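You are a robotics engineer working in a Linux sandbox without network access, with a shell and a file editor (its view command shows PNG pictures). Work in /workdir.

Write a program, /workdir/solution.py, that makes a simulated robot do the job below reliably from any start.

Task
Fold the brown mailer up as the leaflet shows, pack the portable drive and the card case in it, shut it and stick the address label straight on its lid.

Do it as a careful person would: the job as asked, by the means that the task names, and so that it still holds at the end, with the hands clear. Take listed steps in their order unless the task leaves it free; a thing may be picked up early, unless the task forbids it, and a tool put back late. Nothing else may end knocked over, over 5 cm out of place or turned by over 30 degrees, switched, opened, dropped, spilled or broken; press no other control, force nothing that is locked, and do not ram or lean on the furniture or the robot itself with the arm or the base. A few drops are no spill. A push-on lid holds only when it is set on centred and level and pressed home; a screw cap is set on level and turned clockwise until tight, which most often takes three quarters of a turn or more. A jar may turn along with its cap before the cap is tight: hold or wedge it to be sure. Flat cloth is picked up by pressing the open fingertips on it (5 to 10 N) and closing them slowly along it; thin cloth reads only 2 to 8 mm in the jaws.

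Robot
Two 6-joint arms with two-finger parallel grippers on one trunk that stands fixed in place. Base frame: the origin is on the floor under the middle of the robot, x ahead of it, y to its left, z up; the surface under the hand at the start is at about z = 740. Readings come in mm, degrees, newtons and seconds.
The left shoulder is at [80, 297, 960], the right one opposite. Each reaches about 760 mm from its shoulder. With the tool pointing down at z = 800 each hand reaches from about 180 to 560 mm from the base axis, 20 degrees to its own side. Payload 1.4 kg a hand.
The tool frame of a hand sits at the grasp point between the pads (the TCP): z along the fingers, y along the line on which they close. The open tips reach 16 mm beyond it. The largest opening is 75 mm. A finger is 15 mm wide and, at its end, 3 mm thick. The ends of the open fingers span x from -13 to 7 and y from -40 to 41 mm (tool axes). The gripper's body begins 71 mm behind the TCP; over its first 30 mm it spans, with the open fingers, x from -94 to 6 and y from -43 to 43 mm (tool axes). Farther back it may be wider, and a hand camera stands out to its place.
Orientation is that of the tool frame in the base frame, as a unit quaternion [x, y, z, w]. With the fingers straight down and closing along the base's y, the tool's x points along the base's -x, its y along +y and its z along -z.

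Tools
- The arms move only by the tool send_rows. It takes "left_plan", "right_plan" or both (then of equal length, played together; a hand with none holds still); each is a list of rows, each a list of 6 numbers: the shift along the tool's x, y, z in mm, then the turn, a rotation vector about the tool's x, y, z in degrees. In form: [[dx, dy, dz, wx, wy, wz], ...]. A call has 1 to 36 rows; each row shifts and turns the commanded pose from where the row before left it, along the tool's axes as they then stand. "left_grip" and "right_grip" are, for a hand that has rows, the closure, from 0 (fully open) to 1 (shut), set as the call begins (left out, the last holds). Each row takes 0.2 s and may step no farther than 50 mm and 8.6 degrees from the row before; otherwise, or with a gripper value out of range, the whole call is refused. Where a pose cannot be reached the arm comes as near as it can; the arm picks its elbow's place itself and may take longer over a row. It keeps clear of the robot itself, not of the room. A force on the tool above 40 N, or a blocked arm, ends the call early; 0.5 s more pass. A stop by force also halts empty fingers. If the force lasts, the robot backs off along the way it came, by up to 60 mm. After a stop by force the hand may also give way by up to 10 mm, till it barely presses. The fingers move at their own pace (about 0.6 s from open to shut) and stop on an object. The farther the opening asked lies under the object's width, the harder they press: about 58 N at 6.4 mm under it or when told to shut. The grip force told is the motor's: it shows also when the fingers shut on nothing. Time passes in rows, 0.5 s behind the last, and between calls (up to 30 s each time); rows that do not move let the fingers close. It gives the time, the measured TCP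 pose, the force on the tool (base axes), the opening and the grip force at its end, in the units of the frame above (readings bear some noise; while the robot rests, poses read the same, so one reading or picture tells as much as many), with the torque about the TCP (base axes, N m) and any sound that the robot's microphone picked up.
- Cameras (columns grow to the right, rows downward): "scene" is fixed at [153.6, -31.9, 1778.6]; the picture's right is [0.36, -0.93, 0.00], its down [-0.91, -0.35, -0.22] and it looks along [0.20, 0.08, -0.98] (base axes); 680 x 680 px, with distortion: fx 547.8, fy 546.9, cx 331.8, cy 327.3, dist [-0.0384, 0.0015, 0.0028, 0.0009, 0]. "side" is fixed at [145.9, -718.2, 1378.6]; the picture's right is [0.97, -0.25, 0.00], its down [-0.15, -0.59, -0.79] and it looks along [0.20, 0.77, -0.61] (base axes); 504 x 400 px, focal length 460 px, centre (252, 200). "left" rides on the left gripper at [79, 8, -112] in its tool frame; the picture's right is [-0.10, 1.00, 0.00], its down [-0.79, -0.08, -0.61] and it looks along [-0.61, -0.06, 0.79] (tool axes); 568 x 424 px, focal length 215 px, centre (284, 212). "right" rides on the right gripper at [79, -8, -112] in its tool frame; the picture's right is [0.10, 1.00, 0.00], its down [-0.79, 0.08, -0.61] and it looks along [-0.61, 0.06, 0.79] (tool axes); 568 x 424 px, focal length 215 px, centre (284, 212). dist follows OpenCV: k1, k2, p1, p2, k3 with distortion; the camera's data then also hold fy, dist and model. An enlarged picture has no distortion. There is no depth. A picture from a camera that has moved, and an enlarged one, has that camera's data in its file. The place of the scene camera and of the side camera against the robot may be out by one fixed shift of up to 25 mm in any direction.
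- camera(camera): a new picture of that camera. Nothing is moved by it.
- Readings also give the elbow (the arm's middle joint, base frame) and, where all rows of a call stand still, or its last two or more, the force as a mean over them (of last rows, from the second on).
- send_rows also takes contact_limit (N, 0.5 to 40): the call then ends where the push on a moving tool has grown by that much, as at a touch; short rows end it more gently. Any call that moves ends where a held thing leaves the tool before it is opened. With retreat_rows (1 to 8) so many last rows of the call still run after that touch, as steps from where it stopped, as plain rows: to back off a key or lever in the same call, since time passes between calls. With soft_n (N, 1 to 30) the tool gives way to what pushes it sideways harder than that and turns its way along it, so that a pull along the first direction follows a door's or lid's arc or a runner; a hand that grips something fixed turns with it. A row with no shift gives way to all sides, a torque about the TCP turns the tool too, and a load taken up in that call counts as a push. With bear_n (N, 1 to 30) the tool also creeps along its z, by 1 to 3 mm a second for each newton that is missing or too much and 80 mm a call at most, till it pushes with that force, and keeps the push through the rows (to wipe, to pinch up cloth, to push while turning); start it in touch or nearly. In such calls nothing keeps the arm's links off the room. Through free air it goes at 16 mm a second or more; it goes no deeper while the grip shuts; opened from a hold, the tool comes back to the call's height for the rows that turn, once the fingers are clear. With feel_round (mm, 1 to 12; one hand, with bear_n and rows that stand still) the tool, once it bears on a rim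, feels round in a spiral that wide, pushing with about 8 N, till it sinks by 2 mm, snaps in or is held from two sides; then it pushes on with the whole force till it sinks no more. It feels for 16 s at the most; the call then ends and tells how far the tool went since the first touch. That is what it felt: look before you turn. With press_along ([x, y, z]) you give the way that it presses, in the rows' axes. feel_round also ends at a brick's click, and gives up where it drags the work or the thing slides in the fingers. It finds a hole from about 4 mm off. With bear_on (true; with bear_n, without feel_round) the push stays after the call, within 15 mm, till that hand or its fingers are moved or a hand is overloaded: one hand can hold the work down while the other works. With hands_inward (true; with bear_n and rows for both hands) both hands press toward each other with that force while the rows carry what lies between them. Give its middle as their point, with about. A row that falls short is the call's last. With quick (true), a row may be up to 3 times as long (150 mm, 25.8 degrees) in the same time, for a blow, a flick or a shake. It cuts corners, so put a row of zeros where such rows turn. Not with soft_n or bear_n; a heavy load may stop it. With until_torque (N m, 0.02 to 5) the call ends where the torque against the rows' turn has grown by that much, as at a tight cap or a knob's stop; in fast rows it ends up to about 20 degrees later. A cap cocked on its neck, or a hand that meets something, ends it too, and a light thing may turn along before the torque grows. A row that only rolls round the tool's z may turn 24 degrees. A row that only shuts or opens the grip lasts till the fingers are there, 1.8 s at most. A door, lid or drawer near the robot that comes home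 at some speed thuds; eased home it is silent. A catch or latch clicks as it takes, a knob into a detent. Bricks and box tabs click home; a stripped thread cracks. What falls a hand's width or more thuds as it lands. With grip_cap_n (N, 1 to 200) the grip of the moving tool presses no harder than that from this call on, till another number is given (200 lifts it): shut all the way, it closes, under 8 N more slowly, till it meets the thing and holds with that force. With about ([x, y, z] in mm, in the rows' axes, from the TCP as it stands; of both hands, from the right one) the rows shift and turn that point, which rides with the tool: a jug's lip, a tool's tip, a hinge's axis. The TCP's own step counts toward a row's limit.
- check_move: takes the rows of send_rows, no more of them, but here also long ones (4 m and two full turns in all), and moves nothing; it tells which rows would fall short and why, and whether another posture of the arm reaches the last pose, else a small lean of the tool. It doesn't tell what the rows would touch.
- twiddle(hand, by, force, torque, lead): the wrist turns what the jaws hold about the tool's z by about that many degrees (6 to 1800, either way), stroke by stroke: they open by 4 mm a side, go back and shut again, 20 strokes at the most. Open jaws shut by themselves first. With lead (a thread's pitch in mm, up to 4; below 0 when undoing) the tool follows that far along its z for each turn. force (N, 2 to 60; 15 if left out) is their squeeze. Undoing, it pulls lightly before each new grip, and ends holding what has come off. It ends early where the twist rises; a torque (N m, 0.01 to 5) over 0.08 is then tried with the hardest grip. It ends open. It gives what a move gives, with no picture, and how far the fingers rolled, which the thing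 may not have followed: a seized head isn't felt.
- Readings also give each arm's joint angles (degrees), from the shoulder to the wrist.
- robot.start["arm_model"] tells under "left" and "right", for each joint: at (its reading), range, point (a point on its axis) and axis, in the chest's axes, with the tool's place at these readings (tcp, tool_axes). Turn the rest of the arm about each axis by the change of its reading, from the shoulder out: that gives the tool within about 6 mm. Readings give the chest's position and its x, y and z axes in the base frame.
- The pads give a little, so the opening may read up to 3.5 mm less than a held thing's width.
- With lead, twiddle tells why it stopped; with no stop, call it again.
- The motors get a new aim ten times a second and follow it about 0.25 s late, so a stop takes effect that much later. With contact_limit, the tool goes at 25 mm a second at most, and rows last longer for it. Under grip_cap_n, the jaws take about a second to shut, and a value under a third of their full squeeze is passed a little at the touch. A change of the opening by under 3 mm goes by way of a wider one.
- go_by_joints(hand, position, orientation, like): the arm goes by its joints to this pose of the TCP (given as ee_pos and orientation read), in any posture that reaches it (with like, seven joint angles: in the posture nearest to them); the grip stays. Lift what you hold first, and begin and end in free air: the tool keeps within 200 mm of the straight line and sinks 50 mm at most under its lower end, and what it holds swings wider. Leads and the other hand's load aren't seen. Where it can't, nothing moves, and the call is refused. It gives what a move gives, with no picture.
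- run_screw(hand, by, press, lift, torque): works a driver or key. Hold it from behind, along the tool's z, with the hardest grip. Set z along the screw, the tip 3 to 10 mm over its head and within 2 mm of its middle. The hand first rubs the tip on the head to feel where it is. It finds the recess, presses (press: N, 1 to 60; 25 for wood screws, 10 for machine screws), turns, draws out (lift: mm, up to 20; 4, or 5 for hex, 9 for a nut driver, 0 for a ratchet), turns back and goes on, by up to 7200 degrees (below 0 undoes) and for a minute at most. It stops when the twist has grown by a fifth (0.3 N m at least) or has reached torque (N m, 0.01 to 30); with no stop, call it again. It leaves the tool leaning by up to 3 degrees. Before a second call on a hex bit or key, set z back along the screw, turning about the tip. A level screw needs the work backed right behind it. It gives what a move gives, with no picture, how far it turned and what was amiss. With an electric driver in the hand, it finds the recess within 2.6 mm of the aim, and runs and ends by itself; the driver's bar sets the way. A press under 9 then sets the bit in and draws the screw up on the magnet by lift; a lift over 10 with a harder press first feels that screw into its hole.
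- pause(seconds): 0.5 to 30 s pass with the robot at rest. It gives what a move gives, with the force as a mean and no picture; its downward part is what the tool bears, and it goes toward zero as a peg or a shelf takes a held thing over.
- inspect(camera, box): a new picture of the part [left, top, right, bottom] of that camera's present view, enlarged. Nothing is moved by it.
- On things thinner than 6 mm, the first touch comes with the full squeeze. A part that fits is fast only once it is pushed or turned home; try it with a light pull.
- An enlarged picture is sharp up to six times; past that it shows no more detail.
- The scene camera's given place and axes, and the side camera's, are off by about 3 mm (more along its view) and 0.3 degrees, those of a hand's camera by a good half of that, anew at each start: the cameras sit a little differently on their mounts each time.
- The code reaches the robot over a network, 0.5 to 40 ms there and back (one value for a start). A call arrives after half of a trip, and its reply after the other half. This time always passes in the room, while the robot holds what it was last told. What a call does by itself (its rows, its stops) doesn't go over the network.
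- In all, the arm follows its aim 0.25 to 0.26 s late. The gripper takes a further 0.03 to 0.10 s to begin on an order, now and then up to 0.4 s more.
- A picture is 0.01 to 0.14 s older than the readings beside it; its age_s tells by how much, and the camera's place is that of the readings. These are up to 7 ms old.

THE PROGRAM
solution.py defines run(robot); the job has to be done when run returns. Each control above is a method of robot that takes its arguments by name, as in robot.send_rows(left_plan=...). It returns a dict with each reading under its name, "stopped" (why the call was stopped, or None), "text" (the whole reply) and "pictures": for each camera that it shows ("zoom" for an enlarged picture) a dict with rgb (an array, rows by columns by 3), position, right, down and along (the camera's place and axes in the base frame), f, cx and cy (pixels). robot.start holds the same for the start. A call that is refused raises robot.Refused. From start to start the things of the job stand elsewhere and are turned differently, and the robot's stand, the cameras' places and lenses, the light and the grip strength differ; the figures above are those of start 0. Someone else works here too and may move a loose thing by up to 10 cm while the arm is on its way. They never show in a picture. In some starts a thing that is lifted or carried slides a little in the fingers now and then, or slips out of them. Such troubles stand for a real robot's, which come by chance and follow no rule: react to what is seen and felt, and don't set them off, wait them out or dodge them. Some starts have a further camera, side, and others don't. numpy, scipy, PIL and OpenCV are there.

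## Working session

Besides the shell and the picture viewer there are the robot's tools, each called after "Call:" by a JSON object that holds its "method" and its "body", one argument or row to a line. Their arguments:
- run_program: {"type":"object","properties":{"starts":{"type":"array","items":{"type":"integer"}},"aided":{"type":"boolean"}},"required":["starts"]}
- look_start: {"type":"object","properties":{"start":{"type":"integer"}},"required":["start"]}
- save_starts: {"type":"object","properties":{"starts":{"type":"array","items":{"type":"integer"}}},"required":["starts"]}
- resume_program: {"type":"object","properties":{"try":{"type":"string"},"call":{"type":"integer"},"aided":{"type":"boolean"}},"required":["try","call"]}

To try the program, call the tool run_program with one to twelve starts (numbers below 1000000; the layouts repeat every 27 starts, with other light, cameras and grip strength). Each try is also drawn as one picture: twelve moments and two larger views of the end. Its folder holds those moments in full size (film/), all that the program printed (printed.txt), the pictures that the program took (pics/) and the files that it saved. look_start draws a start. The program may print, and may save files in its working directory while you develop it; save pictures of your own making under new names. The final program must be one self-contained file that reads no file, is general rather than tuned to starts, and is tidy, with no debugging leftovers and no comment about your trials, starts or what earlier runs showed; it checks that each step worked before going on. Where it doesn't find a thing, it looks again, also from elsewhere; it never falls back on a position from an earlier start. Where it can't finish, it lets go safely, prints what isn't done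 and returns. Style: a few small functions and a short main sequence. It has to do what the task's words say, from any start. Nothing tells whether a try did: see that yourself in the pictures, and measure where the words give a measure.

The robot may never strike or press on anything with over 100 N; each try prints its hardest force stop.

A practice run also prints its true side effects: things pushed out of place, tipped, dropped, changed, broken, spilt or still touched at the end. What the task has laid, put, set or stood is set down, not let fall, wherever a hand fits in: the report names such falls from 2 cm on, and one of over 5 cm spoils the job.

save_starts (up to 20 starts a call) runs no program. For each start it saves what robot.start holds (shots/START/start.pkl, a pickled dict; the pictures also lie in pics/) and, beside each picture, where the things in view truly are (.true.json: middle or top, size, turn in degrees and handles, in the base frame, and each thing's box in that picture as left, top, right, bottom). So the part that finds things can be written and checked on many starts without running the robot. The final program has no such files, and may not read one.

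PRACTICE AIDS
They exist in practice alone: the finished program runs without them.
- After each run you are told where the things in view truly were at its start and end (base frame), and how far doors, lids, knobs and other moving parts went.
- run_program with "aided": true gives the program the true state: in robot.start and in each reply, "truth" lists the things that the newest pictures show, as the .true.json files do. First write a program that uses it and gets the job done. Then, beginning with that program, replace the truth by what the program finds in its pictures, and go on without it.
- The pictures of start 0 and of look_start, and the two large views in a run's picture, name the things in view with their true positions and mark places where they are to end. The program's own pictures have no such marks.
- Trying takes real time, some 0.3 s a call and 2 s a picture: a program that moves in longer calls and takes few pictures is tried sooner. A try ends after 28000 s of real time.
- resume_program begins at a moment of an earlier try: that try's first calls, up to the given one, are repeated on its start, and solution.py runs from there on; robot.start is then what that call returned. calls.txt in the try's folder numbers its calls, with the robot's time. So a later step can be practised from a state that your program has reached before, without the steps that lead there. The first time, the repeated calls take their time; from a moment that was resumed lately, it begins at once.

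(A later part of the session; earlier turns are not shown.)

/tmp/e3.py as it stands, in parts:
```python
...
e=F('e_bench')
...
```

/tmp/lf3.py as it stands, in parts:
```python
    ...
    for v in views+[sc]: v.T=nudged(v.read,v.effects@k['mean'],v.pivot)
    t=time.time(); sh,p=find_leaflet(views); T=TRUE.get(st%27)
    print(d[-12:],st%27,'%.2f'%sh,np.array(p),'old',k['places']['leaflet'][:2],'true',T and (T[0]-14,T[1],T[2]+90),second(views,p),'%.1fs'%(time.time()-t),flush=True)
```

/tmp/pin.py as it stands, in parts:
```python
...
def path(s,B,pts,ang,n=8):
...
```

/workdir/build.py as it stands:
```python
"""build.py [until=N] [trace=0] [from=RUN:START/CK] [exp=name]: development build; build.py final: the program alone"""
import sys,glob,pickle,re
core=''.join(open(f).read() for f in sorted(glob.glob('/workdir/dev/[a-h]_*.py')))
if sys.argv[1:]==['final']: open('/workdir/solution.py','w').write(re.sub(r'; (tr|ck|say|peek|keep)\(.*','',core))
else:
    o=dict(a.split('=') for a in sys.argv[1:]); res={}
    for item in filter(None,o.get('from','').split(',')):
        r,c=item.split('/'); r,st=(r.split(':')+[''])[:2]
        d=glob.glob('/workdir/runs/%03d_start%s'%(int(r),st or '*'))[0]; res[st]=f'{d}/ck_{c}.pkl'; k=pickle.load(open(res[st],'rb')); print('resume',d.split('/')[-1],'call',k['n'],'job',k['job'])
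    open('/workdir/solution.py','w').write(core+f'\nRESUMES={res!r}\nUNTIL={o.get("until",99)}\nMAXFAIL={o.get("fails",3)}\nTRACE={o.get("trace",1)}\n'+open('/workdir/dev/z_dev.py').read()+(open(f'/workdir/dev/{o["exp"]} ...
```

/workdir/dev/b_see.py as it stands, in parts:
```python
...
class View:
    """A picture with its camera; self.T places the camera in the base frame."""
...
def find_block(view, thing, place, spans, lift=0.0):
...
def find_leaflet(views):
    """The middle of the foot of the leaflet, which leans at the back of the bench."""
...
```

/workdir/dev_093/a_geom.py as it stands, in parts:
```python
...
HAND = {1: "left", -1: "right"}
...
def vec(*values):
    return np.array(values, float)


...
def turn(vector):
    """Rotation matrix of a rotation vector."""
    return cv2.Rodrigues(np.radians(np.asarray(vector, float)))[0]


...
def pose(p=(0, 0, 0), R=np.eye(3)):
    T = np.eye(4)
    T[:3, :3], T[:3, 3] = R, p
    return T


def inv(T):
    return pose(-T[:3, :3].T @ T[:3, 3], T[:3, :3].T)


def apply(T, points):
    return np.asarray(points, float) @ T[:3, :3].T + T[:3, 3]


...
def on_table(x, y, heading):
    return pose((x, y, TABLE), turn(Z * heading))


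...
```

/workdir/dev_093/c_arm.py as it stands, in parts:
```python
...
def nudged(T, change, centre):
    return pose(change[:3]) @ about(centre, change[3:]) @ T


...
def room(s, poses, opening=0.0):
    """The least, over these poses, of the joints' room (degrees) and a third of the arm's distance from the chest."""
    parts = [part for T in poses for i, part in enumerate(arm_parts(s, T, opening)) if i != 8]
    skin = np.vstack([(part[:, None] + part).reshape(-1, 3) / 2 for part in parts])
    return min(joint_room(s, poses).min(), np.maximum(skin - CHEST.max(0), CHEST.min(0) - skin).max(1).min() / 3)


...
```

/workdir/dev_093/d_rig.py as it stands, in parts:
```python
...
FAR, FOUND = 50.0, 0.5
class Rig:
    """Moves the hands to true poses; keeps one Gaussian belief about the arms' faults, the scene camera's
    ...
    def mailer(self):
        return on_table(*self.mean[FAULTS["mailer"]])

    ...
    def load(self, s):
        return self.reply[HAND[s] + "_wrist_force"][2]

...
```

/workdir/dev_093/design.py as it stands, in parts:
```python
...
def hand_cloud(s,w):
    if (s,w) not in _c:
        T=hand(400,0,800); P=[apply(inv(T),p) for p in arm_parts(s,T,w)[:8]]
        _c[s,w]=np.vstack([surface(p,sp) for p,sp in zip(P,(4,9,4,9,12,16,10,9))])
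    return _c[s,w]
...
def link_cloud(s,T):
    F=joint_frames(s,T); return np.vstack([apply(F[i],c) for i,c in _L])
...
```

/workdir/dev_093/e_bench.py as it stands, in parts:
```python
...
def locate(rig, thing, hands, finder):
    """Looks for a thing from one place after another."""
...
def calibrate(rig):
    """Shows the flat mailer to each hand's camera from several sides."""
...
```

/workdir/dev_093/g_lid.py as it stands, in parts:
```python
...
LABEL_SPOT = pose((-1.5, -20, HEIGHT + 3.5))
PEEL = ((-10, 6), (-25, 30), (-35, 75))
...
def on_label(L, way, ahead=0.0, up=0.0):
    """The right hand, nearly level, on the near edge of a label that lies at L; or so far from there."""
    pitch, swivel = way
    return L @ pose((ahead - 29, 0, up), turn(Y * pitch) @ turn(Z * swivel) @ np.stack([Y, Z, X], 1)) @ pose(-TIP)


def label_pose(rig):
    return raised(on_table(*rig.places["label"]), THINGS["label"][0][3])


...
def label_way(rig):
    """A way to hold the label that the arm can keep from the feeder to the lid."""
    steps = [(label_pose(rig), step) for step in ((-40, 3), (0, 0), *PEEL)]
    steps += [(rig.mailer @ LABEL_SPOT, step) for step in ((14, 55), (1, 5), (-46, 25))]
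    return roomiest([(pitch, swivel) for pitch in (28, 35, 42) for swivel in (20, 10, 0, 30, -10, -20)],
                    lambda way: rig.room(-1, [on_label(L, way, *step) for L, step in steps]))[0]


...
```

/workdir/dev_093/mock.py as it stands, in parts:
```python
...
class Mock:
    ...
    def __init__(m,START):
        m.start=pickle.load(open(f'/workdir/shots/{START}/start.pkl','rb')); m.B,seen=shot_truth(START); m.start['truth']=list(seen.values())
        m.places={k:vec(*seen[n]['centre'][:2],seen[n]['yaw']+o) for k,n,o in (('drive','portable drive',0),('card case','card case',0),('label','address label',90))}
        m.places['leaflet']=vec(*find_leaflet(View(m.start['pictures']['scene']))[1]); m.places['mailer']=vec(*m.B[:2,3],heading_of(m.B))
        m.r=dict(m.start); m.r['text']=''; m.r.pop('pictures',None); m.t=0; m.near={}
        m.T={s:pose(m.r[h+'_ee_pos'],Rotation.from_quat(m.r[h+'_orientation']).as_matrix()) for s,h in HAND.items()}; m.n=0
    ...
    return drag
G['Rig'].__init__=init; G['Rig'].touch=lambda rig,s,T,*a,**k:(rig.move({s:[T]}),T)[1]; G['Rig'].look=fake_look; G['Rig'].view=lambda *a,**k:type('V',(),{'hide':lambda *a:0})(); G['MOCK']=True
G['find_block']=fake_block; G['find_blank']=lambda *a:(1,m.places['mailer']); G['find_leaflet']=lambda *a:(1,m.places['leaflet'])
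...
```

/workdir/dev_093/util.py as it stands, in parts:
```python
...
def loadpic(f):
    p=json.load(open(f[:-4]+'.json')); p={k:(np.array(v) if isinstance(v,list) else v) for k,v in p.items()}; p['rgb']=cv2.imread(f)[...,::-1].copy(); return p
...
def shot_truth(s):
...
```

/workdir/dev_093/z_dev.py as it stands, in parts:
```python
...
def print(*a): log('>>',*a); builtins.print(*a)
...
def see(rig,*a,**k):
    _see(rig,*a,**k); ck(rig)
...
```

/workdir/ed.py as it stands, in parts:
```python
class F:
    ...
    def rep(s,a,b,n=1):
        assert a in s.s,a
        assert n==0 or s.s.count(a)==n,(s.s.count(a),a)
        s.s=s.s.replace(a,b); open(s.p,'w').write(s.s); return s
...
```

```bash
cd /workdir && cat > /tmp/e.py <<'E'
from ed import F
f=F('b_see')
f.rep("edge = [(y * Y, up) for y","edge = [(y * Y + 3 * up, up) for y")
f=F('d_rig')
f.rep("""        view.T = nudged(view.read, view.effects @ self.mean, view.pivot)
        for s in HAND:""","""        self.anchor(view)
        for s in HAND:""")
f.rep("""    def view(self, camera""",'''    def anchor(self, view):
        """Puts a view's camera where it is now believed to have been."""
        view.T = nudged(view.read, view.effects @ self.mean, view.pivot)
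        return view

    def view(self, camera''')
f=F('e_bench')
f.rep('''from several sides."""
''','''from several sides. Returns the views from there."""
    views = []
''')
f.rep("""moved=2 if i else FAR)
    see(rig)
""","""moved=2 if i else FAR)
            views.append(rig.view(s))
    see(rig)
    return [rig.anchor(view) for view in views]
""")
f.rep("""    calibrate(rig)
    locate(rig, "leaflet", HAND, find_leaflet)
""","""    views = calibrate(rig)
    locate(rig, "leaflet", HAND, lambda view: find_leaflet([view, *views]))
""")
E
python3 -c "import sys; sys.path.insert(0,'.'); exec(open('/tmp/e.py').read())"; sed -i 's/sh,p=find_leaflet(views)/views=[sc]+views; sh,p=find_leaflet(views)/' /tmp/lf3.py; (python3 /tmp/lf3.py 0 > /tmp/a0.txt 2>&1 & python3 /tmp/lf3.py 1 > /tmp/a1.txt 2>&1; wait); cat /tmp/a0.txt /tmp/a1.txt | cut -c1-130
cat > /tmp/lb.py <<'E'
__name__='x'; exec(open('/workdir/dev/refit.py').read())
for d in sorted(glob.glob('/workdir/runs/0[89]*_start*'))[int(sys.argv[1])::2]:
    st=int(d.split('start')[-1]); fs=sorted(glob.glob(d+'/pics/0[34]?_scene.png'))
    if len(fs)<2: continue
    B,seen=shot_truth(st%27); v=View(loadpic(fs[1])); o=[]
    for thing,name,place,spans in (('label','address label',(470,-400,0),(230,220,48)),('drive','portable drive',(430,230,0),(300,280,90)),('card case','card case',(430,230,0),(300,280,90))):
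        sh,p=find_block(v,thing,place,spans); e=np.linalg.norm(p[:2]-seen[name]['centre'][:2]); o.append('%s %.2f e%.0f%s'%(thing[0],sh,e,' <<<' if e>50 and sh>.3 or sh<.6 else ''))
    if '<' in ''.join(o): print(d[-12:],st%27,o,flush=True)
E
(timeout 280 python3 /tmp/lb.py 0 > /tmp/a0.txt 2>&1 & timeout 280 python3 /tmp/lb.py 1 > /tmp/a1.txt 2>&1; wait); cat /tmp/a0.txt /tmp/a1.txt
```

```text
091_start136 1 0.84 [686. -50.  -1.] old [688. -52.] true None [74.1 27.1 54. ] 0.5s
091_start142 7 0.87 [582. -82.   0.] old [586. -82.] true (586, -78.0, 0.0) [82.9 27.1 61.4] 0.6s
091_start151 16 0.77 [684. -28.   0.] old [685. -28.] true (685, -30.0, 0.0) [72.5 30.3 53.9] 0.5s
091_start159 24 0.86 [ 580. -178.   -2.] old [ 583. -181.] true (585, -178.0, -2.0) [76.1 28.7 57.2] 0.5s
091_start161 26 0.88 [ 632. -128.    0.] old [ 634. -127.] true (635, -128.0, -1.0) [80.5 28.4 59.6] 0.6s
091_start186 24 0.67 [ 588. -174.   -1.] old [ 589. -157.] true (585, -178.0, -2.0) [63.2 28.9 51.6] 0.4s
092_start189 0 0.88 [632. -28.   0.] old [634. -28.] true (635, -30.0, 0.0) [82.2 25.2 60.9] 0.5s
092_start194 5 0.81 [ 628. -144.   -3.] old [ 637. -148.] true (629, -144.0, -3.0) [68.2 29.6 50.4] 0.6s
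092_start196 7 0.86 [582. -82.   0.] old [586. -79.] true (586, -78.0, 0.0) [83.8 31.  64. ] 0.5s
092_start207 18 0.75 [630. -86.  -2.] old [637. -88.] true (632, -87.0, -2.0) [69.2 33.9 57. ] 0.5s
092_start212 23 0.86 [ 684. -134.    0.] old [ 685. -133.] true (687, -132.0, 0.0) [79.6 27.8 54.6] 0.5s
092_start214 25 0.82 [ 630. -138.    0.] old [ 631. -136.] true (630, -138.0, 0.0) [80.4 29.1 57.5] 0.5s
091_start137 2 0.86 [736.   8.   1.] old [739.  11.] true None [81.5 28.5 57.1] 0.5s
091_start149 14 0.89 [ 778. -132.    1.] old [ 781. -130.] true None [82.3 24.9 52.4] 0.5s
091_start158 23 0.90 [ 682. -132.    0.] old [ 685. -133.] true (687, -132.0, 0.0) [82.1 32.1 55.2] 0.5s
091_start160 25 0.88 [ 628. -138.    0.] old [ 631. -139.] true (630, -138.0, 0.0) [84.4 28.6 66.9] 0.5s
091_start185 23 0.89 [ 684. -134.    0.] old [ 685. -133.] true (687, -132.0, 0.0) [80.9 30.  55.1] 0.5s
091_start188 26 0.83 [ 634. -128.    0.] old [ 634. -127.] true (635, -128.0, -1.0) [68.5 27.1 54.1] 0.5s
092_start191 2 0.85 [736.   8.   2.] old [739.  11.] true None [76.2 26.5 58.7] 0.5s
092_start195 6 0.83 [626. -78.   0.] old [628. -76.] true (629, -77.0, 1.0) [79.2 26.9 59.1] 0.5s
092_start205 16 0.85 [682. -30.   0.] old [685. -31.] true (685, -30.0, 0.0) [80.7 28.4 57.3] 0.5s
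092_start211 22 0.85 [ 638. -114.    1.] old [ 640. -112.] true (639, -113.0, 1.0) [80.3 27.3 58.8] 0.5s
092_start213 24 0.77 [ 584. -178.   -1.] old [ 577. -160.] true (585, -178.0, -2.0) [63.  29.7 51.6] 0.5s
092_start215 26 0.84 [ 634. -126.   -1.] old [ 637. -124.] true (635, -128.0, -1.0) [78.3 28.9 60.7] 0.5s
/084_start21 21 ['l 0.56 e20 <<<', 'd 0.95 e12', 'c 0.95 e14']
/084_start24 24 ['l 0.75 e11', 'd -0.00 e418 <<<', 'c 0.86 e19']
/088_start80 26 ['l 0.20 e132 <<<', 'd 0.95 e17', 'c 0.96 e15']
089_start106 25 ['l 0.28 e29 <<<', 'd 0.94 e15', 'c 0.94 e14']
/089_start87 6 ['l 0.53 e16 <<<', 'd 0.95 e17', 'c 0.94 e16']
090_start130 22 ['l 0.23 e146 <<<', 'd 0.95 e3', 'c 0.91 e4']
091_start160 25 ['l 0.40 e4 <<<', 'd 0.96 e13', 'c 0.94 e11']
092_start213 24 ['l 0.35 e15 <<<', 'd 0.95 e9', 'c 0.96 e8']
092_start215 26 ['l 0.24 e38 <<<', 'd 0.95 e13', 'c 0.95 e15']
/084_start22 22 ['l 0.15 e157 <<<', 'd 0.94 e11', 'c 0.92 e11']
/088_start59 5 ['l 0.13 e128 <<<', 'd 0.96 e14', 'c 0.96 e14']
/088_start67 13 ['l 0.16 e156 <<<', 'd 0.93 e24', 'c 0.92 e23']
/088_start78 24 ['l 0.69 e7', 'd 0.01 e456 <<<', 'c 0.63 e13']
090_start121 13 ['l 0.25 e48 <<<', 'd 0.95 e17', 'c 0.95 e19']
090_start125 17 ['l 0.22 e113 <<<', 'd 0.94 e21', 'c 0.93 e19']
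091_start161 26 ['l 0.59 e15 <<<', 'd 0.95 e12', 'c 0.92 e16']
091_start186 24 ['l 0.69 e15', 'd 0.00 e419 <<<', 'c 0.84 e20']
092_start194 5 ['l 0.24 e44 <<<', 'd 0.96 e9', 'c 0.96 e8']
092_start196 7 ['l 0.28 e79 <<<', 'd 0.93 e19', 'c 0.93 e19']
092_start214 25 ['l 0.15 e103 <<<', 'd 0.93 e26', 'c 0.93 e27']
093_start223 7 ['l 0.40 e12 <<<', 'd 0.94 e8', 'c 0.94 e9']
093_start227 11 ['l 0.07 e127 <<<', 'd 0.94 e6', 'c 0.94 e8']
093_start233 17 ['l 0.16 e168 <<<', 'd 0.93 e19', 'c 0.91 e18']
```

```bash
cd /workdir && sed -i "s/vec(\*find_leaflet(View(m.start\['pictures'\]\['scene'\]))\[1\])/LEAFS[START%27]/; s/^VERB=/LEAFS=pickle.load(open('\/workdir\/leafs.pkl','rb'))\nVERB=/" dev/mock.py && python3 - <<'E'
import pickle,numpy as np
a=pickle.load(open('/workdir/leaf.pkl','rb')); T=pickle.load(open('/tmp/leaftrue.pkl','rb'))
L={k:np.array([v[1],v[2],0.]) for k,v in a.items()}
for k,v in T.items(): L[k]=np.array([v[0]-14,v[1],0.])
L[1]=np.array([686.,-50,0]);L[2]=np.array([736.,8,0]);L[14]=np.array([778.,-132,0])
pickle.dump(L,open('/workdir/leafs.pkl','wb'))
E
python3 build.py trace=0 fails=12 && ./mk.sh 200 | grep -v "^start"; python3 ends.py 93
```

```text
Traceback (most recent call last):
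  File "/workdir/dev/mock.py", line 91, in <module>
    G['run'](m); print('start %d: %.0f s, %d calls, %d pics'%(START,m.t,m.n,m.pics),parks,m.drags)
    ~~~~~~~~^^^
  File "solution.py", line 1891, in run
    try: need(any(attempt(rig,step) for _ in range(TRIES)),'step stuck',Beaten)
              ~~~^^^^^^^^^^^^^^^^^^^^^^^^^^^^^^^^^^^^^^^^^
  File "solution.py", line 1891, in <genexpr>
    try: need(any(attempt(rig,step) for _ in range(TRIES)),'step stuck',Beaten)
                  ~~~~~~~^^^^^^^^^^
  File "solution.py", line 1026, in attempt
    action(rig, *arguments)
    ~~~~~~^^^^^^^^^^^^^^^^^
  File "solution.py", line 904, in survey
    views = calibrate(rig)
  File "solution.py", line 899, in calibrate
    return [rig.anchor(view) for view in views]
            ~~~~~~~~~~^^^^^^
  File "solution.py", line 749, in anchor
    view.T = nudged(view.read, view.effects @ self.mean, view.pivot)
                    ^^^^^^^^^
AttributeError: 'V' object has no attribute 'read'
Traceback (most recent call last):
  File "/workdir/dev/mock.py", line 91, in <module>
    G['run'](m); print('start %d: %.0f s, %d calls, %d pics'%(START,m.t,m.n,m.pics),parks,m.drags)
    ~~~~~~~~^^^
  File "solution.py", line 1891, in run
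    try: need(any(attempt(rig,step) for _ in range(TRIES)),'step stuck',Beaten)
              ~~~^^^^^^^^^^^^^^^^^^^^^^^^^^^^^^^^^^^^^^^^^
  File "solution.py", line 1891, in <genexpr>
    try: need(any(attempt(rig,step) for _ in range(TRIES)),'step stuck',Beaten)
                  ~~~~~~~^^^^^^^^^^
  File "solution.py", line 1026, in attempt
    action(rig, *arguments)
    ~~~~~~^^^^^^^^^^^^^^^^^
  File "solution.py", line 904, in survey
    views = calibrate(rig)
  File "solution.py", line 899, in calibrate
    return [rig.anchor(view) for view in views]
            ~~~~~~~~~~^^^^^^
  File "solution.py", line 749, in anchor
    view.T = nudged(view.read, view.effects @ self.mean, view.pivot)
                    ^^^^^^^^^
AttributeError: 'V' object has no attribute 'read'
```

View /workdir/m.png

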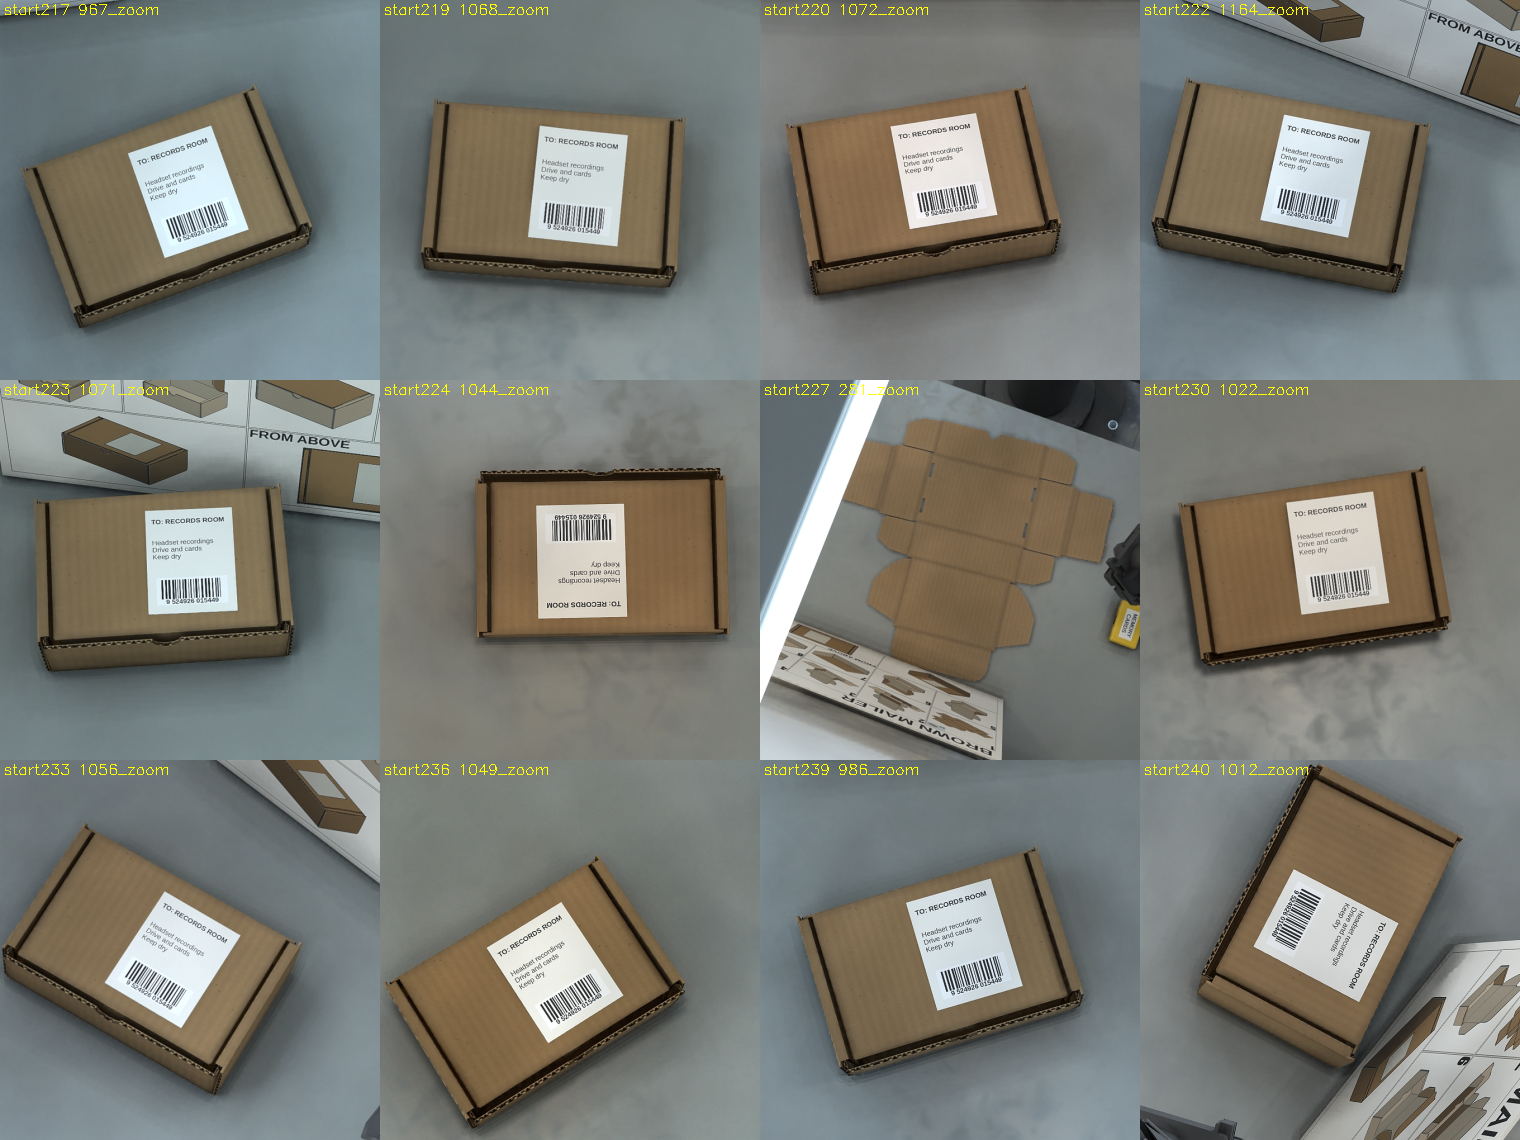

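View /workdir/m2.png

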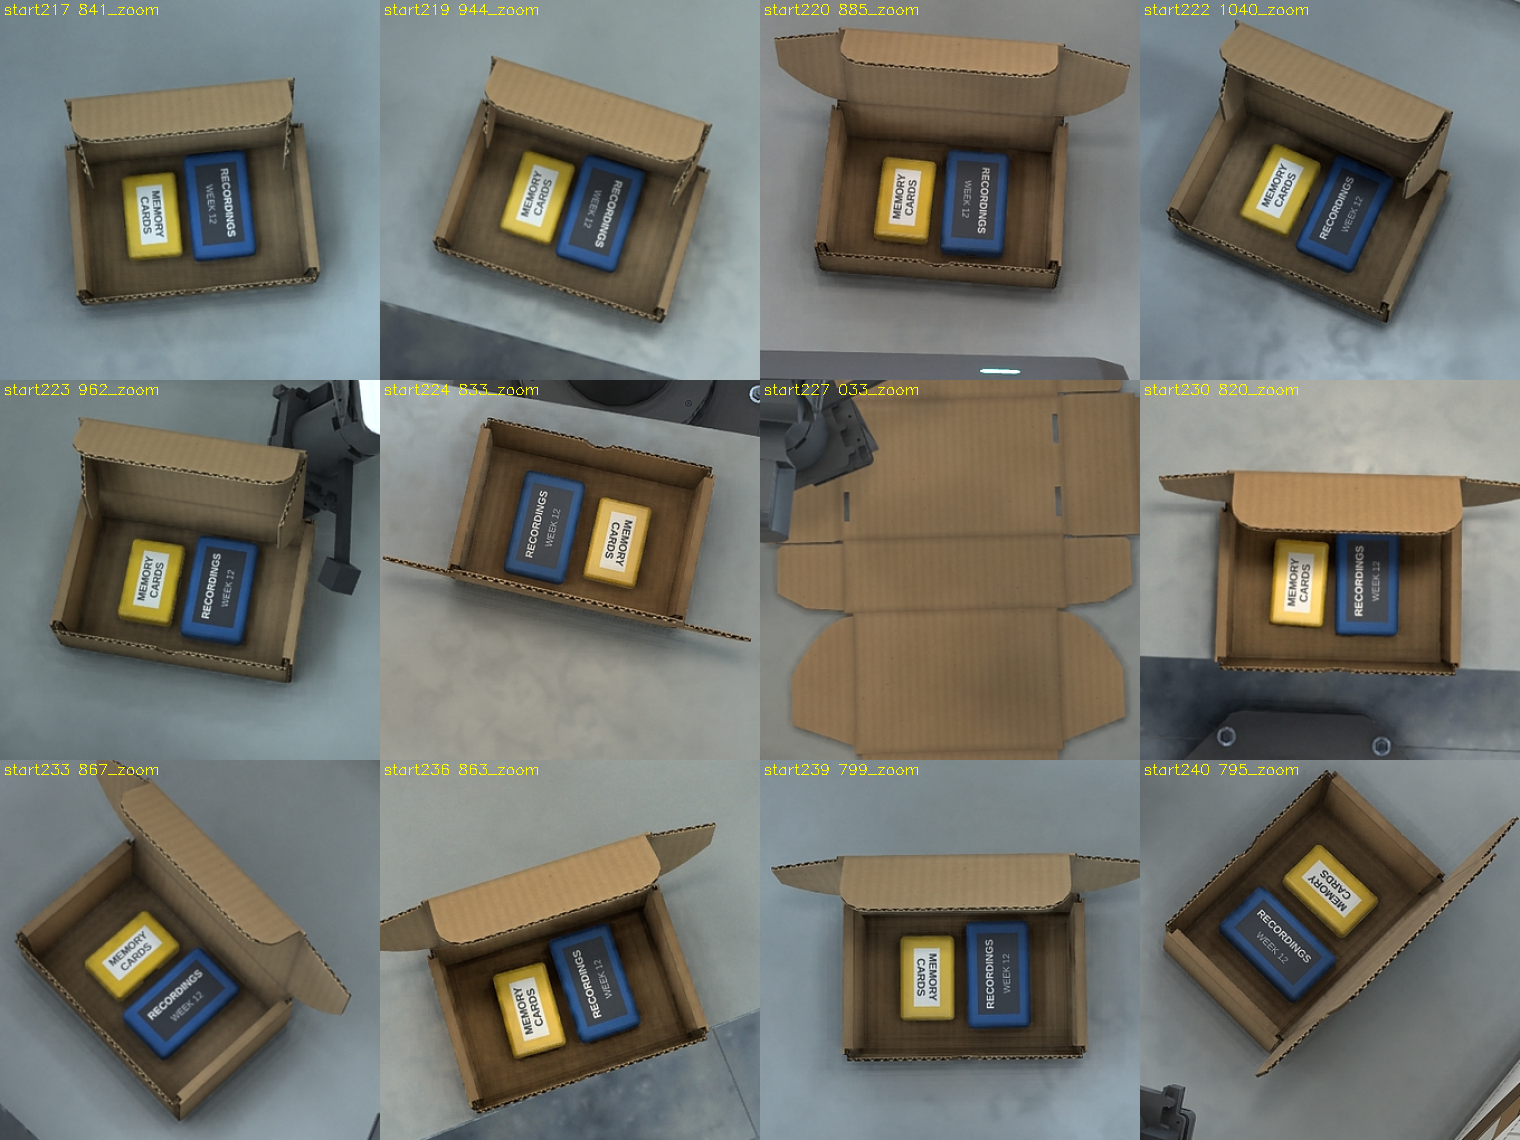

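```bash
cd /workdir && sed -i "s/G\['MOCK'\]=True/G['MOCK']=True; G['Rig'].anchor=lambda rig,v:v/" dev/mock.py && ./mk.sh 200 | grep -v "^start"; python3 build.py trace=0 fails=12 until=1
```

```text
    put_in/carry: slabl 6; 
    blank1@0.1: leaflet 6; 
    blank1@0.1: leaflet 2; blank1@0.2: leaflet 4; blank1@0.3: leaflet 5; blank1@0.4: leaflet 7; 
    blank1@0.5: leaflet 7; blank1@0.6: leaflet 6; blank1@0.7: leaflet 6; blank1@0.8: leaflet 7; 
    blank1@0.1: leaflet 0; blank1@0.2: leaflet 0; blank1@0.3: leaflet 0; blank1@0.4: leaflet 0; blank1@0.5: leaflet 5; blank1@0.6: leaflet 6; blank1@0.7: leaflet 6; 
    put_in/carry: slabl 6; 
    blank1@0.1: leaflet 0; blank1@0.2: leaflet 2; blank1@0.3: leaflet 3; blank1@0.4: leaflet 5; 
    blank1@0.1: feeder 4; 
    stick_label/lay_label: leafletr 3
```

Call:
{"method": "run_program", "body": {
  "starts": [227,416,441,510],
  "aided": true
}}

```text
start 227: the program ran to its end; ended at 47 s after 49 calls; force stops 0; side effects: none; picture: runs/094_start227/film.png
truly, at the start (base frame, mm): brown mailer middle [416.0, -71.0, 741.0], turned -68.0 degrees; portable drive middle [424.0, 233.0, 749.0], turned 61.0 degrees; brown mailer inside top [420.0, -69.0, 743.0], turned -68.0 degrees; card case middle [323.0, 293.0, 748.0], turned 60.0 degrees; address label middle [595.0, -437.0, 815.0], turned -61.0 degrees; brown mailer front wall middle [330.0, -105.0, 741.0], turned to 0.0 degrees (shut 90.0, open 0.0); brown mailer right front ear middle [376.0, -218.0, 741.0], turned to -0.0 degrees (shut 90.0, open 0.0); brown mailer left front ear middle [286.0, 9.0, 741.0], turned to -0.0 degrees (shut 90.0, open 0.0); brown mailer left inner wall middle [343.0, 114.0, 741.0], turned to 0.0 degrees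 (shut 90.0, open 0.0); brown mailer right outer wall middle [464.0, -192.0, 741.0], turned to 0.0 degrees (shut 90.0, open 0.0); brown mailer left wall top middle [355.0, 82.0, 741.0], turned to 0.0 degrees (shut 90.0, open 0.0); brown mailer left outer wall middle [368.0, 50.0, 741.0], turned to 0.0 degrees (shut 90.0, open 0.0); brown mailer right wall top middle [477.0, -224.0, 741.0], turned to 0.0 degrees (shut 90.0, open 0.0); brown mailer back wall middle [503.0, -36.0, 741.0], turned to -0.0 degrees (shut 90.0, open 0.0); brown mailer right inner wall middle [490.0, -256.0, 741.0], turned to 0.0 degrees (shut 90.0, open 0.0); brown mailer right back ear middle [547.0, -151.0, 741.0], turned to 0.0 degrees (shut 90.0, open 0.0)
truly, at the end (base frame, mm): brown mailer middle [416.0, -71.0, 741.0], turned -68.0 degrees; portable drive middle [424.0, 233.0, 749.0], turned 61.0 degrees; brown mailer inside top [420.0, -69.0, 743.0], turned -68.0 degrees; card case middle [323.0, 293.0, 748.0], turned 60.0 degrees; address label middle [595.0, -437.0, 815.0], turned -61.0 degrees; brown mailer right front ear middle [376.0, -218.0, 741.0], turned to -0.0 degrees (shut 90.0, open 0.0); brown mailer right inner wall middle [490.0, -256.0, 741.0], turned to 0.0 degrees (shut 90.0, open 0.0); purple receipt tray middle [385.0, -630.0, 757.0], turned 0.0 degrees; brown mailer right wall top middle [477.0, -224.0, 741.0], turned to 0.0 degrees (shut 90.0, open 0.0); brown mailer right outer wall middle [464.0, -192.0, 741.0], turned to 0.0 degrees (shut 90.0, open 0.0); brown mailer left inner wall middle [343.0, 114.0, 741.0], turned to 0.0 degrees (shut 90.0, open 0.0); brown mailer front wall middle [330.0, -105.0, 741.0], turned to 0.0 degrees (shut 90.0, open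 0.0); brown mailer left wall top middle [355.0, 82.0, 741.0], turned to 0.0 degrees (shut 90.0, open 0.0); label feeder middle [628.0, -418.0, 777.0], turned -61.0 degrees; brown mailer left outer wall middle [368.0, 50.0, 741.0], turned to 0.0 degrees (shut 90.0, open 0.0); brown mailer right back ear middle [547.0, -151.0, 741.0], turned to 0.0 degrees (shut 90.0, open 0.0)
truly, parts that move: brown mailer front wall turns from 90 (shut) to 0 (open) degrees: 0 at the start, 0 to 0 on the way, 0 at the end; brown mailer right front ear turns from 90 (shut) to 0 (open) degrees: -0 at the start, -0 to -0 on the way, -0 at the end; brown mailer left front ear turns from 90 (shut) to 0 (open) degrees: -0 at the start, -0 to -0 on the way, -0 at the end; brown mailer left inner wall turns from 90 (shut) to 0 (open) degrees: 0 at the start, 0 to 0 on the way, 0 at the end; brown mailer right outer wall turns from 90 (shut) to 0 (open) degrees: 0 at the start, 0 to 0 on the way, 0 at the end; brown mailer left wall top turns from 90 (shut) to 0 (open) degrees: 0 at the start, 0 to 0 on the way, 0 at the end; brown mailer left outer wall turns from 90 (shut) to 0 (open) degrees: 0 at the start, 0 to 0 on the way, 0 at the end; brown mailer right wall top turns from 90 (shut) to 0 (open) degrees: 0 at the start, 0 to 0 on the way, 0 at the end
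done: calls 49 t=47 real 66 cpu 7

start 416: the program ran to its end; ended at 47 s after 48 calls; force stops 0; side effects: none; picture: runs/094_start416/film.png
truly, at the start (base frame, mm): brown mailer middle [416.0, -71.0, 741.0], turned -68.0 degrees; portable drive middle [424.0, 233.0, 749.0], turned 61.0 degrees; brown mailer inside top [420.0, -69.0, 743.0], turned -68.0 degrees; card case middle [323.0, 293.0, 748.0], turned 60.0 degrees; address label middle [595.0, -437.0, 815.0], turned -61.0 degrees; brown mailer left front ear middle [286.0, 9.0, 741.0], turned to -0.0 degrees (shut 90.0, open 0.0); brown mailer left inner wall middle [343.0, 114.0, 741.0], turned to 0.0 degrees (shut 90.0, open 0.0); brown mailer left wall top middle [355.0, 82.0, 741.0], turned to 0.0 degrees (shut 90.0, open 0.0); brown mailer left outer wall middle [368.0, 50.0, 741.0], turned to 0.0 degrees (shut 90.0, open 0.0); brown mailer front wall middle [330.0, -105.0, 741.0], turned to 0.0 degrees (shut 90.0, open 0.0); brown mailer right front ear middle [376.0, -218.0, 741.0], turned to -0.0 degrees (shut 90.0, open 0.0); brown mailer left back ear middle [456.0, 77.0, 741.0], turned to 0.0 degrees (shut 90.0, open 0.0); brown mailer right outer wall middle [464.0, -192.0, 741.0], turned to 0.0 degrees (shut 90.0, open 0.0); brown mailer right wall top middle [477.0, -224.0, 741.0], turned to 0.0 degrees (shut 90.0, open 0.0); brown mailer right inner wall middle [490.0, -256.0, 741.0], turned to 0.0 degrees (shut 90.0, open 0.0); brown mailer back wall middle [503.0, -36.0, 741.0], turned to -0.0 degrees (shut 90.0, open 0.0)
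truly, at the end (base frame, mm): brown mailer middle [416.0, -71.0, 741.0], turned -68.0 degrees; portable drive middle [424.0, 233.0, 749.0], turned 61.0 degrees; brown mailer inside top [420.0, -69.0, 743.0], turned -68.0 degrees; card case middle [323.0, 293.0, 748.0], turned 60.0 degrees; address label middle [595.0, -437.0, 815.0], turned -61.0 degrees; brown mailer right front ear middle [376.0, -218.0, 741.0], turned to -0.0 degrees (shut 90.0, open 0.0); brown mailer right inner wall middle [490.0, -256.0, 741.0], turned to 0.0 degrees (shut 90.0, open 0.0); purple receipt tray middle [385.0, -630.0, 757.0], turned 0.0 degrees; brown mailer right wall top middle [477.0, -224.0, 741.0], turned to 0.0 degrees (shut 90.0, open 0.0); brown mailer right outer wall middle [464.0, -192.0, 741.0], turned to 0.0 degrees (shut 90.0, open 0.0); brown mailer left inner wall middle [343.0, 114.0, 741.0], turned to 0.0 degrees (shut 90.0, open 0.0); brown mailer front wall middle [330.0, -105.0, 741.0], turned to 0.0 degrees (shut 90.0, open 0.0); brown mailer left wall top middle [355.0, 82.0, 741.0], turned to 0.0 degrees (shut 90.0, open 0.0); label feeder middle [628.0, -418.0, 777.0], turned -61.0 degrees; brown mailer left outer wall middle [368.0, 50.0, 741.0], turned to 0.0 degrees (shut 90.0, open 0.0); brown mailer right back ear middle [547.0, -151.0, 741.0], turned to 0.0 degrees (shut 90.0, open 0.0)
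truly, parts that move: brown mailer left front ear turns from 90 (shut) to 0 (open) degrees: -0 at the start, -0 to -0 on the way, -0 at the end; brown mailer left inner wall turns from 90 (shut) to 0 (open) degrees: 0 at the start, 0 to 0 on the way, 0 at the end; brown mailer left wall top turns from 90 (shut) to 0 (open) degrees: 0 at the start, 0 to 0 on the way, 0 at the end; brown mailer left outer wall turns from 90 (shut) to 0 (open) degrees: 0 at the start, 0 to 0 on the way, 0 at the end; brown mailer front wall turns from 90 (shut) to 0 (open) degrees: 0 at the start, 0 to 0 on the way, 0 at the end; brown mailer right front ear turns from 90 (shut) to 0 (open) degrees: -0 at the start, -0 to -0 on the way, -0 at the end; brown mailer left back ear turns from 90 (shut) to 0 (open) degrees: 0 at the start, 0 to 0 on the way, 0 at the end; brown mailer right outer wall turns from 90 (shut) to 0 (open) degrees: 0 at the start, 0 to 0 on the way, 0 at the end
done: calls 48 t=46 real 64 cpu 7

start 441: the program ran to its end; ended at 47 s after 48 calls; force stops 0; side effects: none; picture: runs/094_start441/film.png
truly, at the start (base frame, mm): brown mailer middle [392.0, 158.0, 741.0], turned -116.0 degrees; portable drive middle [354.0, 428.0, 749.0], turned -162.0 degrees; brown mailer inside top [396.0, 157.0, 743.0], turned -116.0 degrees; card case middle [674.0, 297.0, 748.0], turned -25.0 degrees; address label middle [420.0, -326.0, 815.0], turned -66.0 degrees; brown mailer left front ear middle [363.0, 308.0, 741.0], turned to -0.0 degrees (shut 90.0, open 0.0); brown mailer right inner wall middle [306.0, -21.0, 741.0], turned to 0.0 degrees (shut 90.0, open 0.0); brown mailer right wall top middle [321.0, 10.0, 741.0], turned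 to 0.0 degrees (shut 90.0, open 0.0); brown mailer right outer wall middle [336.0, 41.0, 741.0], turned to 0.0 degrees (shut 90.0, open 0.0); brown mailer right front ear middle [257.0, 88.0, 741.0], turned to -0.0 degrees (shut 90.0, open 0.0); brown mailer left outer wall middle [449.0, 275.0, 741.0], turned to 0.0 degrees (shut 90.0, open 0.0); brown mailer left wall top middle [464.0, 307.0, 741.0], turned to 0.0 degrees (shut 90.0, open 0.0); brown mailer front wall middle [309.0, 199.0, 741.0], turned to 0.0 degrees (shut 90.0, open 0.0); brown mailer left inner wall middle [479.0, 338.0, 741.0], turned to 0.0 degrees (shut 90.0, open 0.0); brown mailer right back ear middle [422.0, 8.0, 741.0], turned to 0.0 degrees (shut 90.0, open 0.0); brown mailer left back ear middle [528.0, 229.0, 741.0], turned to 0.0 degrees (shut 90.0, open 0.0)
truly, at the end (base frame, mm): brown mailer middle [392.0, 158.0, 741.0], turned -116.0 degrees; portable drive middle [354.0, 428.0, 749.0], turned -162.0 degrees; brown mailer inside top [396.0, 157.0, 743.0], turned -116.0 degrees; card case middle [674.0, 297.0, 748.0], turned -25.0 degrees; address label middle [420.0, -326.0, 815.0], turned -66.0 degrees; brown mailer left front ear middle [363.0, 308.0, 741.0], turned to -0.0 degrees (shut 90.0, open 0.0); label feeder middle [455.0, -310.0, 777.0], turned -66.0 degrees; purple receipt tray middle [385.0, -530.0, 757.0], turned 0.0 degrees; brown mailer front wall middle [309.0, 199.0, 741.0], turned to 0.0 degrees (shut 90.0, open 0.0); brown mailer left wall top middle [464.0, 307.0, 741.0], turned to 0.0 degrees (shut 90.0, open 0.0); brown mailer left outer wall middle [449.0, 275.0, 741.0], turned to 0.0 degrees (shut 90.0, open 0.0); brown mailer left inner wall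 middle [479.0, 338.0, 741.0], turned to 0.0 degrees (shut 90.0, open 0.0); yellow tab middle [335.0, -686.0, 751.0], turned -90.0 degrees; brown mailer left back ear middle [528.0, 229.0, 741.0], turned to 0.0 degrees (shut 90.0, open 0.0); brown mailer right front ear middle [257.0, 88.0, 741.0], turned to -0.0 degrees (shut 90.0, open 0.0); white receipt tray middle [570.0, -530.0, 757.0], turned 0.0 degrees
truly, parts that move: brown mailer left front ear turns from 90 (shut) to 0 (open) degrees: -0 at the start, -0 to -0 on the way, -0 at the end; brown mailer right inner wall turns from 90 (shut) to 0 (open) degrees: 0 at the start, 0 to 0 on the way, 0 at the end; brown mailer right wall top turns from 90 (shut) to 0 (open) degrees: 0 at the start, 0 to 0 on the way, 0 at the end; brown mailer right outer wall turns from 90 (shut) to 0 (open) degrees: 0 at the start, 0 to 0 on the way, 0 at the end; brown mailer right front ear turns from 90 (shut) to 0 (open) degrees: -0 at the start, -0 to -0 on the way, -0 at the end; brown mailer left outer wall turns from 90 (shut) to 0 (open) degrees: 0 at the start, 0 to 0 on the way, 0 at the end; brown mailer left wall top turns from 90 (shut) to 0 (open) degrees: 0 at the start, 0 to 0 on the way, 0 at the end; brown mailer front wall turns from 90 (shut) to 0 (open) degrees: 0 at the start, 0 to 0 on the way, 0 at the end
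done: calls 48 t=47 real 65 cpu 7

start 510: the program ran to its end; ended at 47 s after 48 calls; force stops 0; side effects: none; picture: runs/094_start510/film.png
truly, at the start (base frame, mm): brown mailer middle [224.0, -161.0, 741.0], turned -90.0 degrees; portable drive middle [224.0, 128.0, 749.0], turned -130.0 degrees; brown mailer inside top [228.0, -161.0, 743.0], turned -90.0 degrees; card case middle [488.0, 110.0, 748.0], turned 178.0 degrees; address label middle [342.0, -538.0, 815.0], turned -62.0 degrees; brown mailer right back ear middle [317.0, -283.0, 741.0], turned to 0.0 degrees (shut 90.0, open 0.0); brown mailer left back ear middle [315.0, -38.0, 741.0], turned to 0.0 degrees (shut 90.0, open 0.0); brown mailer left wall top middle [223.0, 4.0, 741.0], turned to 0.0 degrees (shut 90.0, open 0.0); brown mailer left outer wall middle [223.0, -31.0, 741.0], turned to 0.0 degrees (shut 90.0, open 0.0); brown mailer left inner wall middle [223.0, 38.0, 741.0], turned to 0.0 degrees (shut 90.0, open 0.0); brown mailer right outer wall middle [225.0, -291.0, 741.0], turned to 0.0 degrees (shut 90.0, open 0.0); brown mailer right wall top middle [225.0, -326.0, 741.0], turned to 0.0 degrees (shut 90.0, open 0.0); brown mailer back wall middle [317.0, -160.0, 741.0], turned to -0.0 degrees (shut 90.0, open 0.0); brown mailer right inner wall middle [225.0, -360.0, 741.0], turned to 0.0 degrees (shut 90.0, open 0.0); brown mailer right lid wing middle [410.0, -270.0, 741.0], turned to 0.0 degrees (shut 90.0, open 0.0); brown mailer left lid wing middle [409.0, -49.0, 741.0], turned to 0.0 degrees (shut 90.0, open 0.0)
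truly, at the end (base frame, mm): brown mailer middle [224.0, -161.0, 741.0], turned -90.0 degrees; portable drive middle [224.0, 128.0, 749.0], turned -130.0 degrees; brown mailer inside top [228.0, -161.0, 743.0], turned -90.0 degrees; card case middle [488.0, 110.0, 748.0], turned 178.0 degrees; address label middle [342.0, -538.0, 815.0], turned -62.0 degrees; brown mailer right inner wall middle [225.0, -360.0, 741.0], turned to 0.0 degrees (shut 90.0, open 0.0); brown mailer right wall top middle [225.0, -326.0, 741.0], turned to 0.0 degrees (shut 90.0, open 0.0); label feeder middle [375.0, -520.0, 777.0], turned -62.0 degrees; brown mailer right back ear middle [317.0, -283.0, 741.0], turned to 0.0 degrees (shut 90.0, open 0.0); brown mailer right outer wall middle [225.0, -291.0, 741.0], turned to 0.0 degrees (shut 90.0, open 0.0); brown mailer right lid wing middle [410.0, -270.0, 741.0], turned to 0.0 degrees (shut 90.0, open 0.0); brown mailer right front ear middle [133.0, -284.0, 741.0], turned to -0.0 degrees (shut 90.0, open 0.0); brown mailer back wall middle [317.0, -160.0, 741.0], turned to -0.0 degrees (shut 90.0, open 0.0); brown mailer lid middle [408.0, -160.0, 741.0], turned to -0.0 degrees (shut 90.0, open 0.0); brown mailer front wall middle [131.0, -162.0, 741.0], turned to 0.0 degrees (shut 90.0, open 0.0); brown mailer tuck flap middle [496.0, -159.0, 741.0], turned to -0.0 degrees (shut 90.0, open 0.0)
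truly, parts that move: brown mailer right back ear turns from 90 (shut) to 0 (open) degrees: 0 at the start, 0 to 0 on the way, 0 at the end; brown mailer left back ear turns from 90 (shut) to 0 (open) degrees: 0 at the start, 0 to 0 on the way, 0 at the end; brown mailer left wall top turns from 90 (shut) to 0 (open) degrees: 0 at the start, 0 to 0 on the way, 0 at the end; brown mailer left outer wall turns from 90 (shut) to 0 (open) degrees: 0 at the start, 0 to 0 on the way, 0 at the end; brown mailer left inner wall turns from 90 (shut) to 0 (open) degrees: 0 at the start, 0 to 0 on the way, 0 at the end; brown mailer right outer wall turns from 90 (shut) to 0 (open) degrees: 0 at the start, 0 to 0 on the way, 0 at the end; brown mailer right wall top turns from 90 (shut) to 0 (open) degrees: 0 at the start, 0 to 0 on the way, 0 at the end; brown mailer back wall turns from 90 (shut) to 0 (open) degrees: -0 at the start, -0 to -0 on the way, -0 at the end
done: calls 48 t=47 real 65 cpu 7
```

```bash
cd /workdir && grep -h "leaflet" runs/094_start*/log.txt; grep -B1 "lay_label" /tmp/m1.txt /tmp/m2.txt | cut -c1-200; V=L python3 dev/mock.py 24 7 | tr ';' '\n' | grep -i "leaflet\|start" | cut -c1-200; grep -n "def boxdist" -A1 dev/mock.py | head -3
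```

```text
42 leaflet scene 0.81 [728. -88.   2.] true []
42 leaflet scene 0.83 [728. -90.   2.] true []
42 leaflet scene 0.87 [736.  22.  -1.] true []
42 leaflet scene 0.72 [ 584. -180.   -1.] true ([636.0, -178.0, 889.0], -91.0)
/tmp/m2.txt-start 24: 1041 s, 559 calls, 168 pics ['c 560,262 c23', 'd 580,192 c20'] [[273, -100, 0], [380, -25, 0]]
/tmp/m2.txt:    stick_label/lay_label: leafletr 3
start 24: 40 s, 35 calls, 22 pics [] []
start 7: 39 s, 35 calls, 22 pics [] []
12:def boxdist(P,T,lo,hi): Q=apply(inv(T),P); return np.linalg.norm(np.maximum(np.maximum(Q-hi,lo-Q),0),axis=1).min()
13-class Mock:
```

```bash
cd /workdir && python3 - <<'E'
import pickle,numpy as np
L=pickle.load(open('/workdir/leafs.pkl','rb')); L[11]=np.array([728.,-89,0]); L[9]=np.array([736.,22,0]); L[3]=np.array([728.,-136,0]); pickle.dump(L,open('/workdir/leafs.pkl','wb'))
E
cat > /tmp/ll.py <<'E'
__name__='x'; exec(open('/workdir/dev/design.py').read())
def boxdist(P,T,lo,hi): Q=apply(inv(T),P); d=np.linalg.norm(np.maximum(np.maximum(Q-hi,lo-Q),0),axis=1); return d.min(),P[d.argmin()]
for st,lf in ((24,(585,-178,0)),(7,(586,-78,0))):
  B0,seen=shot_truth(st); lab=vec(*seen['address label']['centre'][:2],seen['address label']['yaw']+90)
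  for x in (495,490,480,470):
    rig=Rig.__new__(Rig); rig.mean=np.zeros(47); rig.mean[44:47]=x,-25,12; rig.places={'label':lab}
    way=label_way(rig); L=rig.mailer@LABEL_SPOT; steps=[(label_pose(rig), s) for s in ((-40, 3), (0, 0), *PEEL)]+[(L,s) for s in ((14, 55), (1, 5), (-46, 25))]
    out=[]
    for s in ((0,100),(14,55),(1,5),(-50,70)):
        T=on_label(L,way,*s); P=np.vstack([apply(T,hand_cloud(-1,0)),link_cloud(-1,T)]); d,p=boxdist(P,on_table(*lf)@pose(R=turn(Y*14)),vec(0,-209,0),vec(5,209,315)); out.append('%.0f@%s'%(d,apply(inv(T),p).round()))
    print(st,x,way,'room %.1f'%rig.room(-1,[on_label(a,way,*s) for a,s in steps]),'L %.1f'%rig.room(-1,[on_label(a,way,*s) for a,s in steps[5:]]),out)
E
python3 /tmp/ll.py
```

```text
24 495 (28, 0) room 10.1 L 10.1 ['151@[-6.  0. 16.]', '127@[-6.  0. 16.]', '127@[-6.  0. 16.]', '192@[-6.  0. 16.]']
24 490 (28, 0) room 8.5 L 8.5 ['156@[-6.  0. 16.]', '132@[-6.  0. 16.]', '132@[-6.  0. 16.]', '196@[-6.  0. 16.]']
24 480 (28, -10) room 7.6 L 7.6 ['166@[-3.  2. 16.]', '142@[-3.  2. 16.]', '142@[-3.  2. 16.]', '207@[-3.  3. 16.]']
24 470 (28, -10) room 7.4 L 7.4 ['176@[-3.  2. 16.]', '152@[-3.  2. 16.]', '152@[-3.  2. 16.]', '216@[-3.  2. 16.]']
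7 495 (28, 30) room 10.5 L 22.2 ['136@[-95.  23. -52.]', '111@[-95.  23. -52.]', '112@[-95.  23. -52.]', '176@[-95.  23. -52.]']
7 490 (28, 30) room 10.5 L 21.1 ['140@[-95.  23. -52.]', '116@[-95.  23. -52.]', '116@[-95.  23. -52.]', '181@[-95.  23. -52.]']
7 480 (28, 30) room 10.5 L 17.8 ['150@[-95.  23. -52.]', '126@[-95.  23. -52.]', '126@[-95.  23. -52.]', '190@[-95.  23. -52.]']
7 470 (28, 30) room 10.5 L 14.4 ['160@[-95.  23. -52.]', '136@[-95.  23. -52.]', '136@[-95.  23. -52.]', '200@[-95.  23. -52.]']
```

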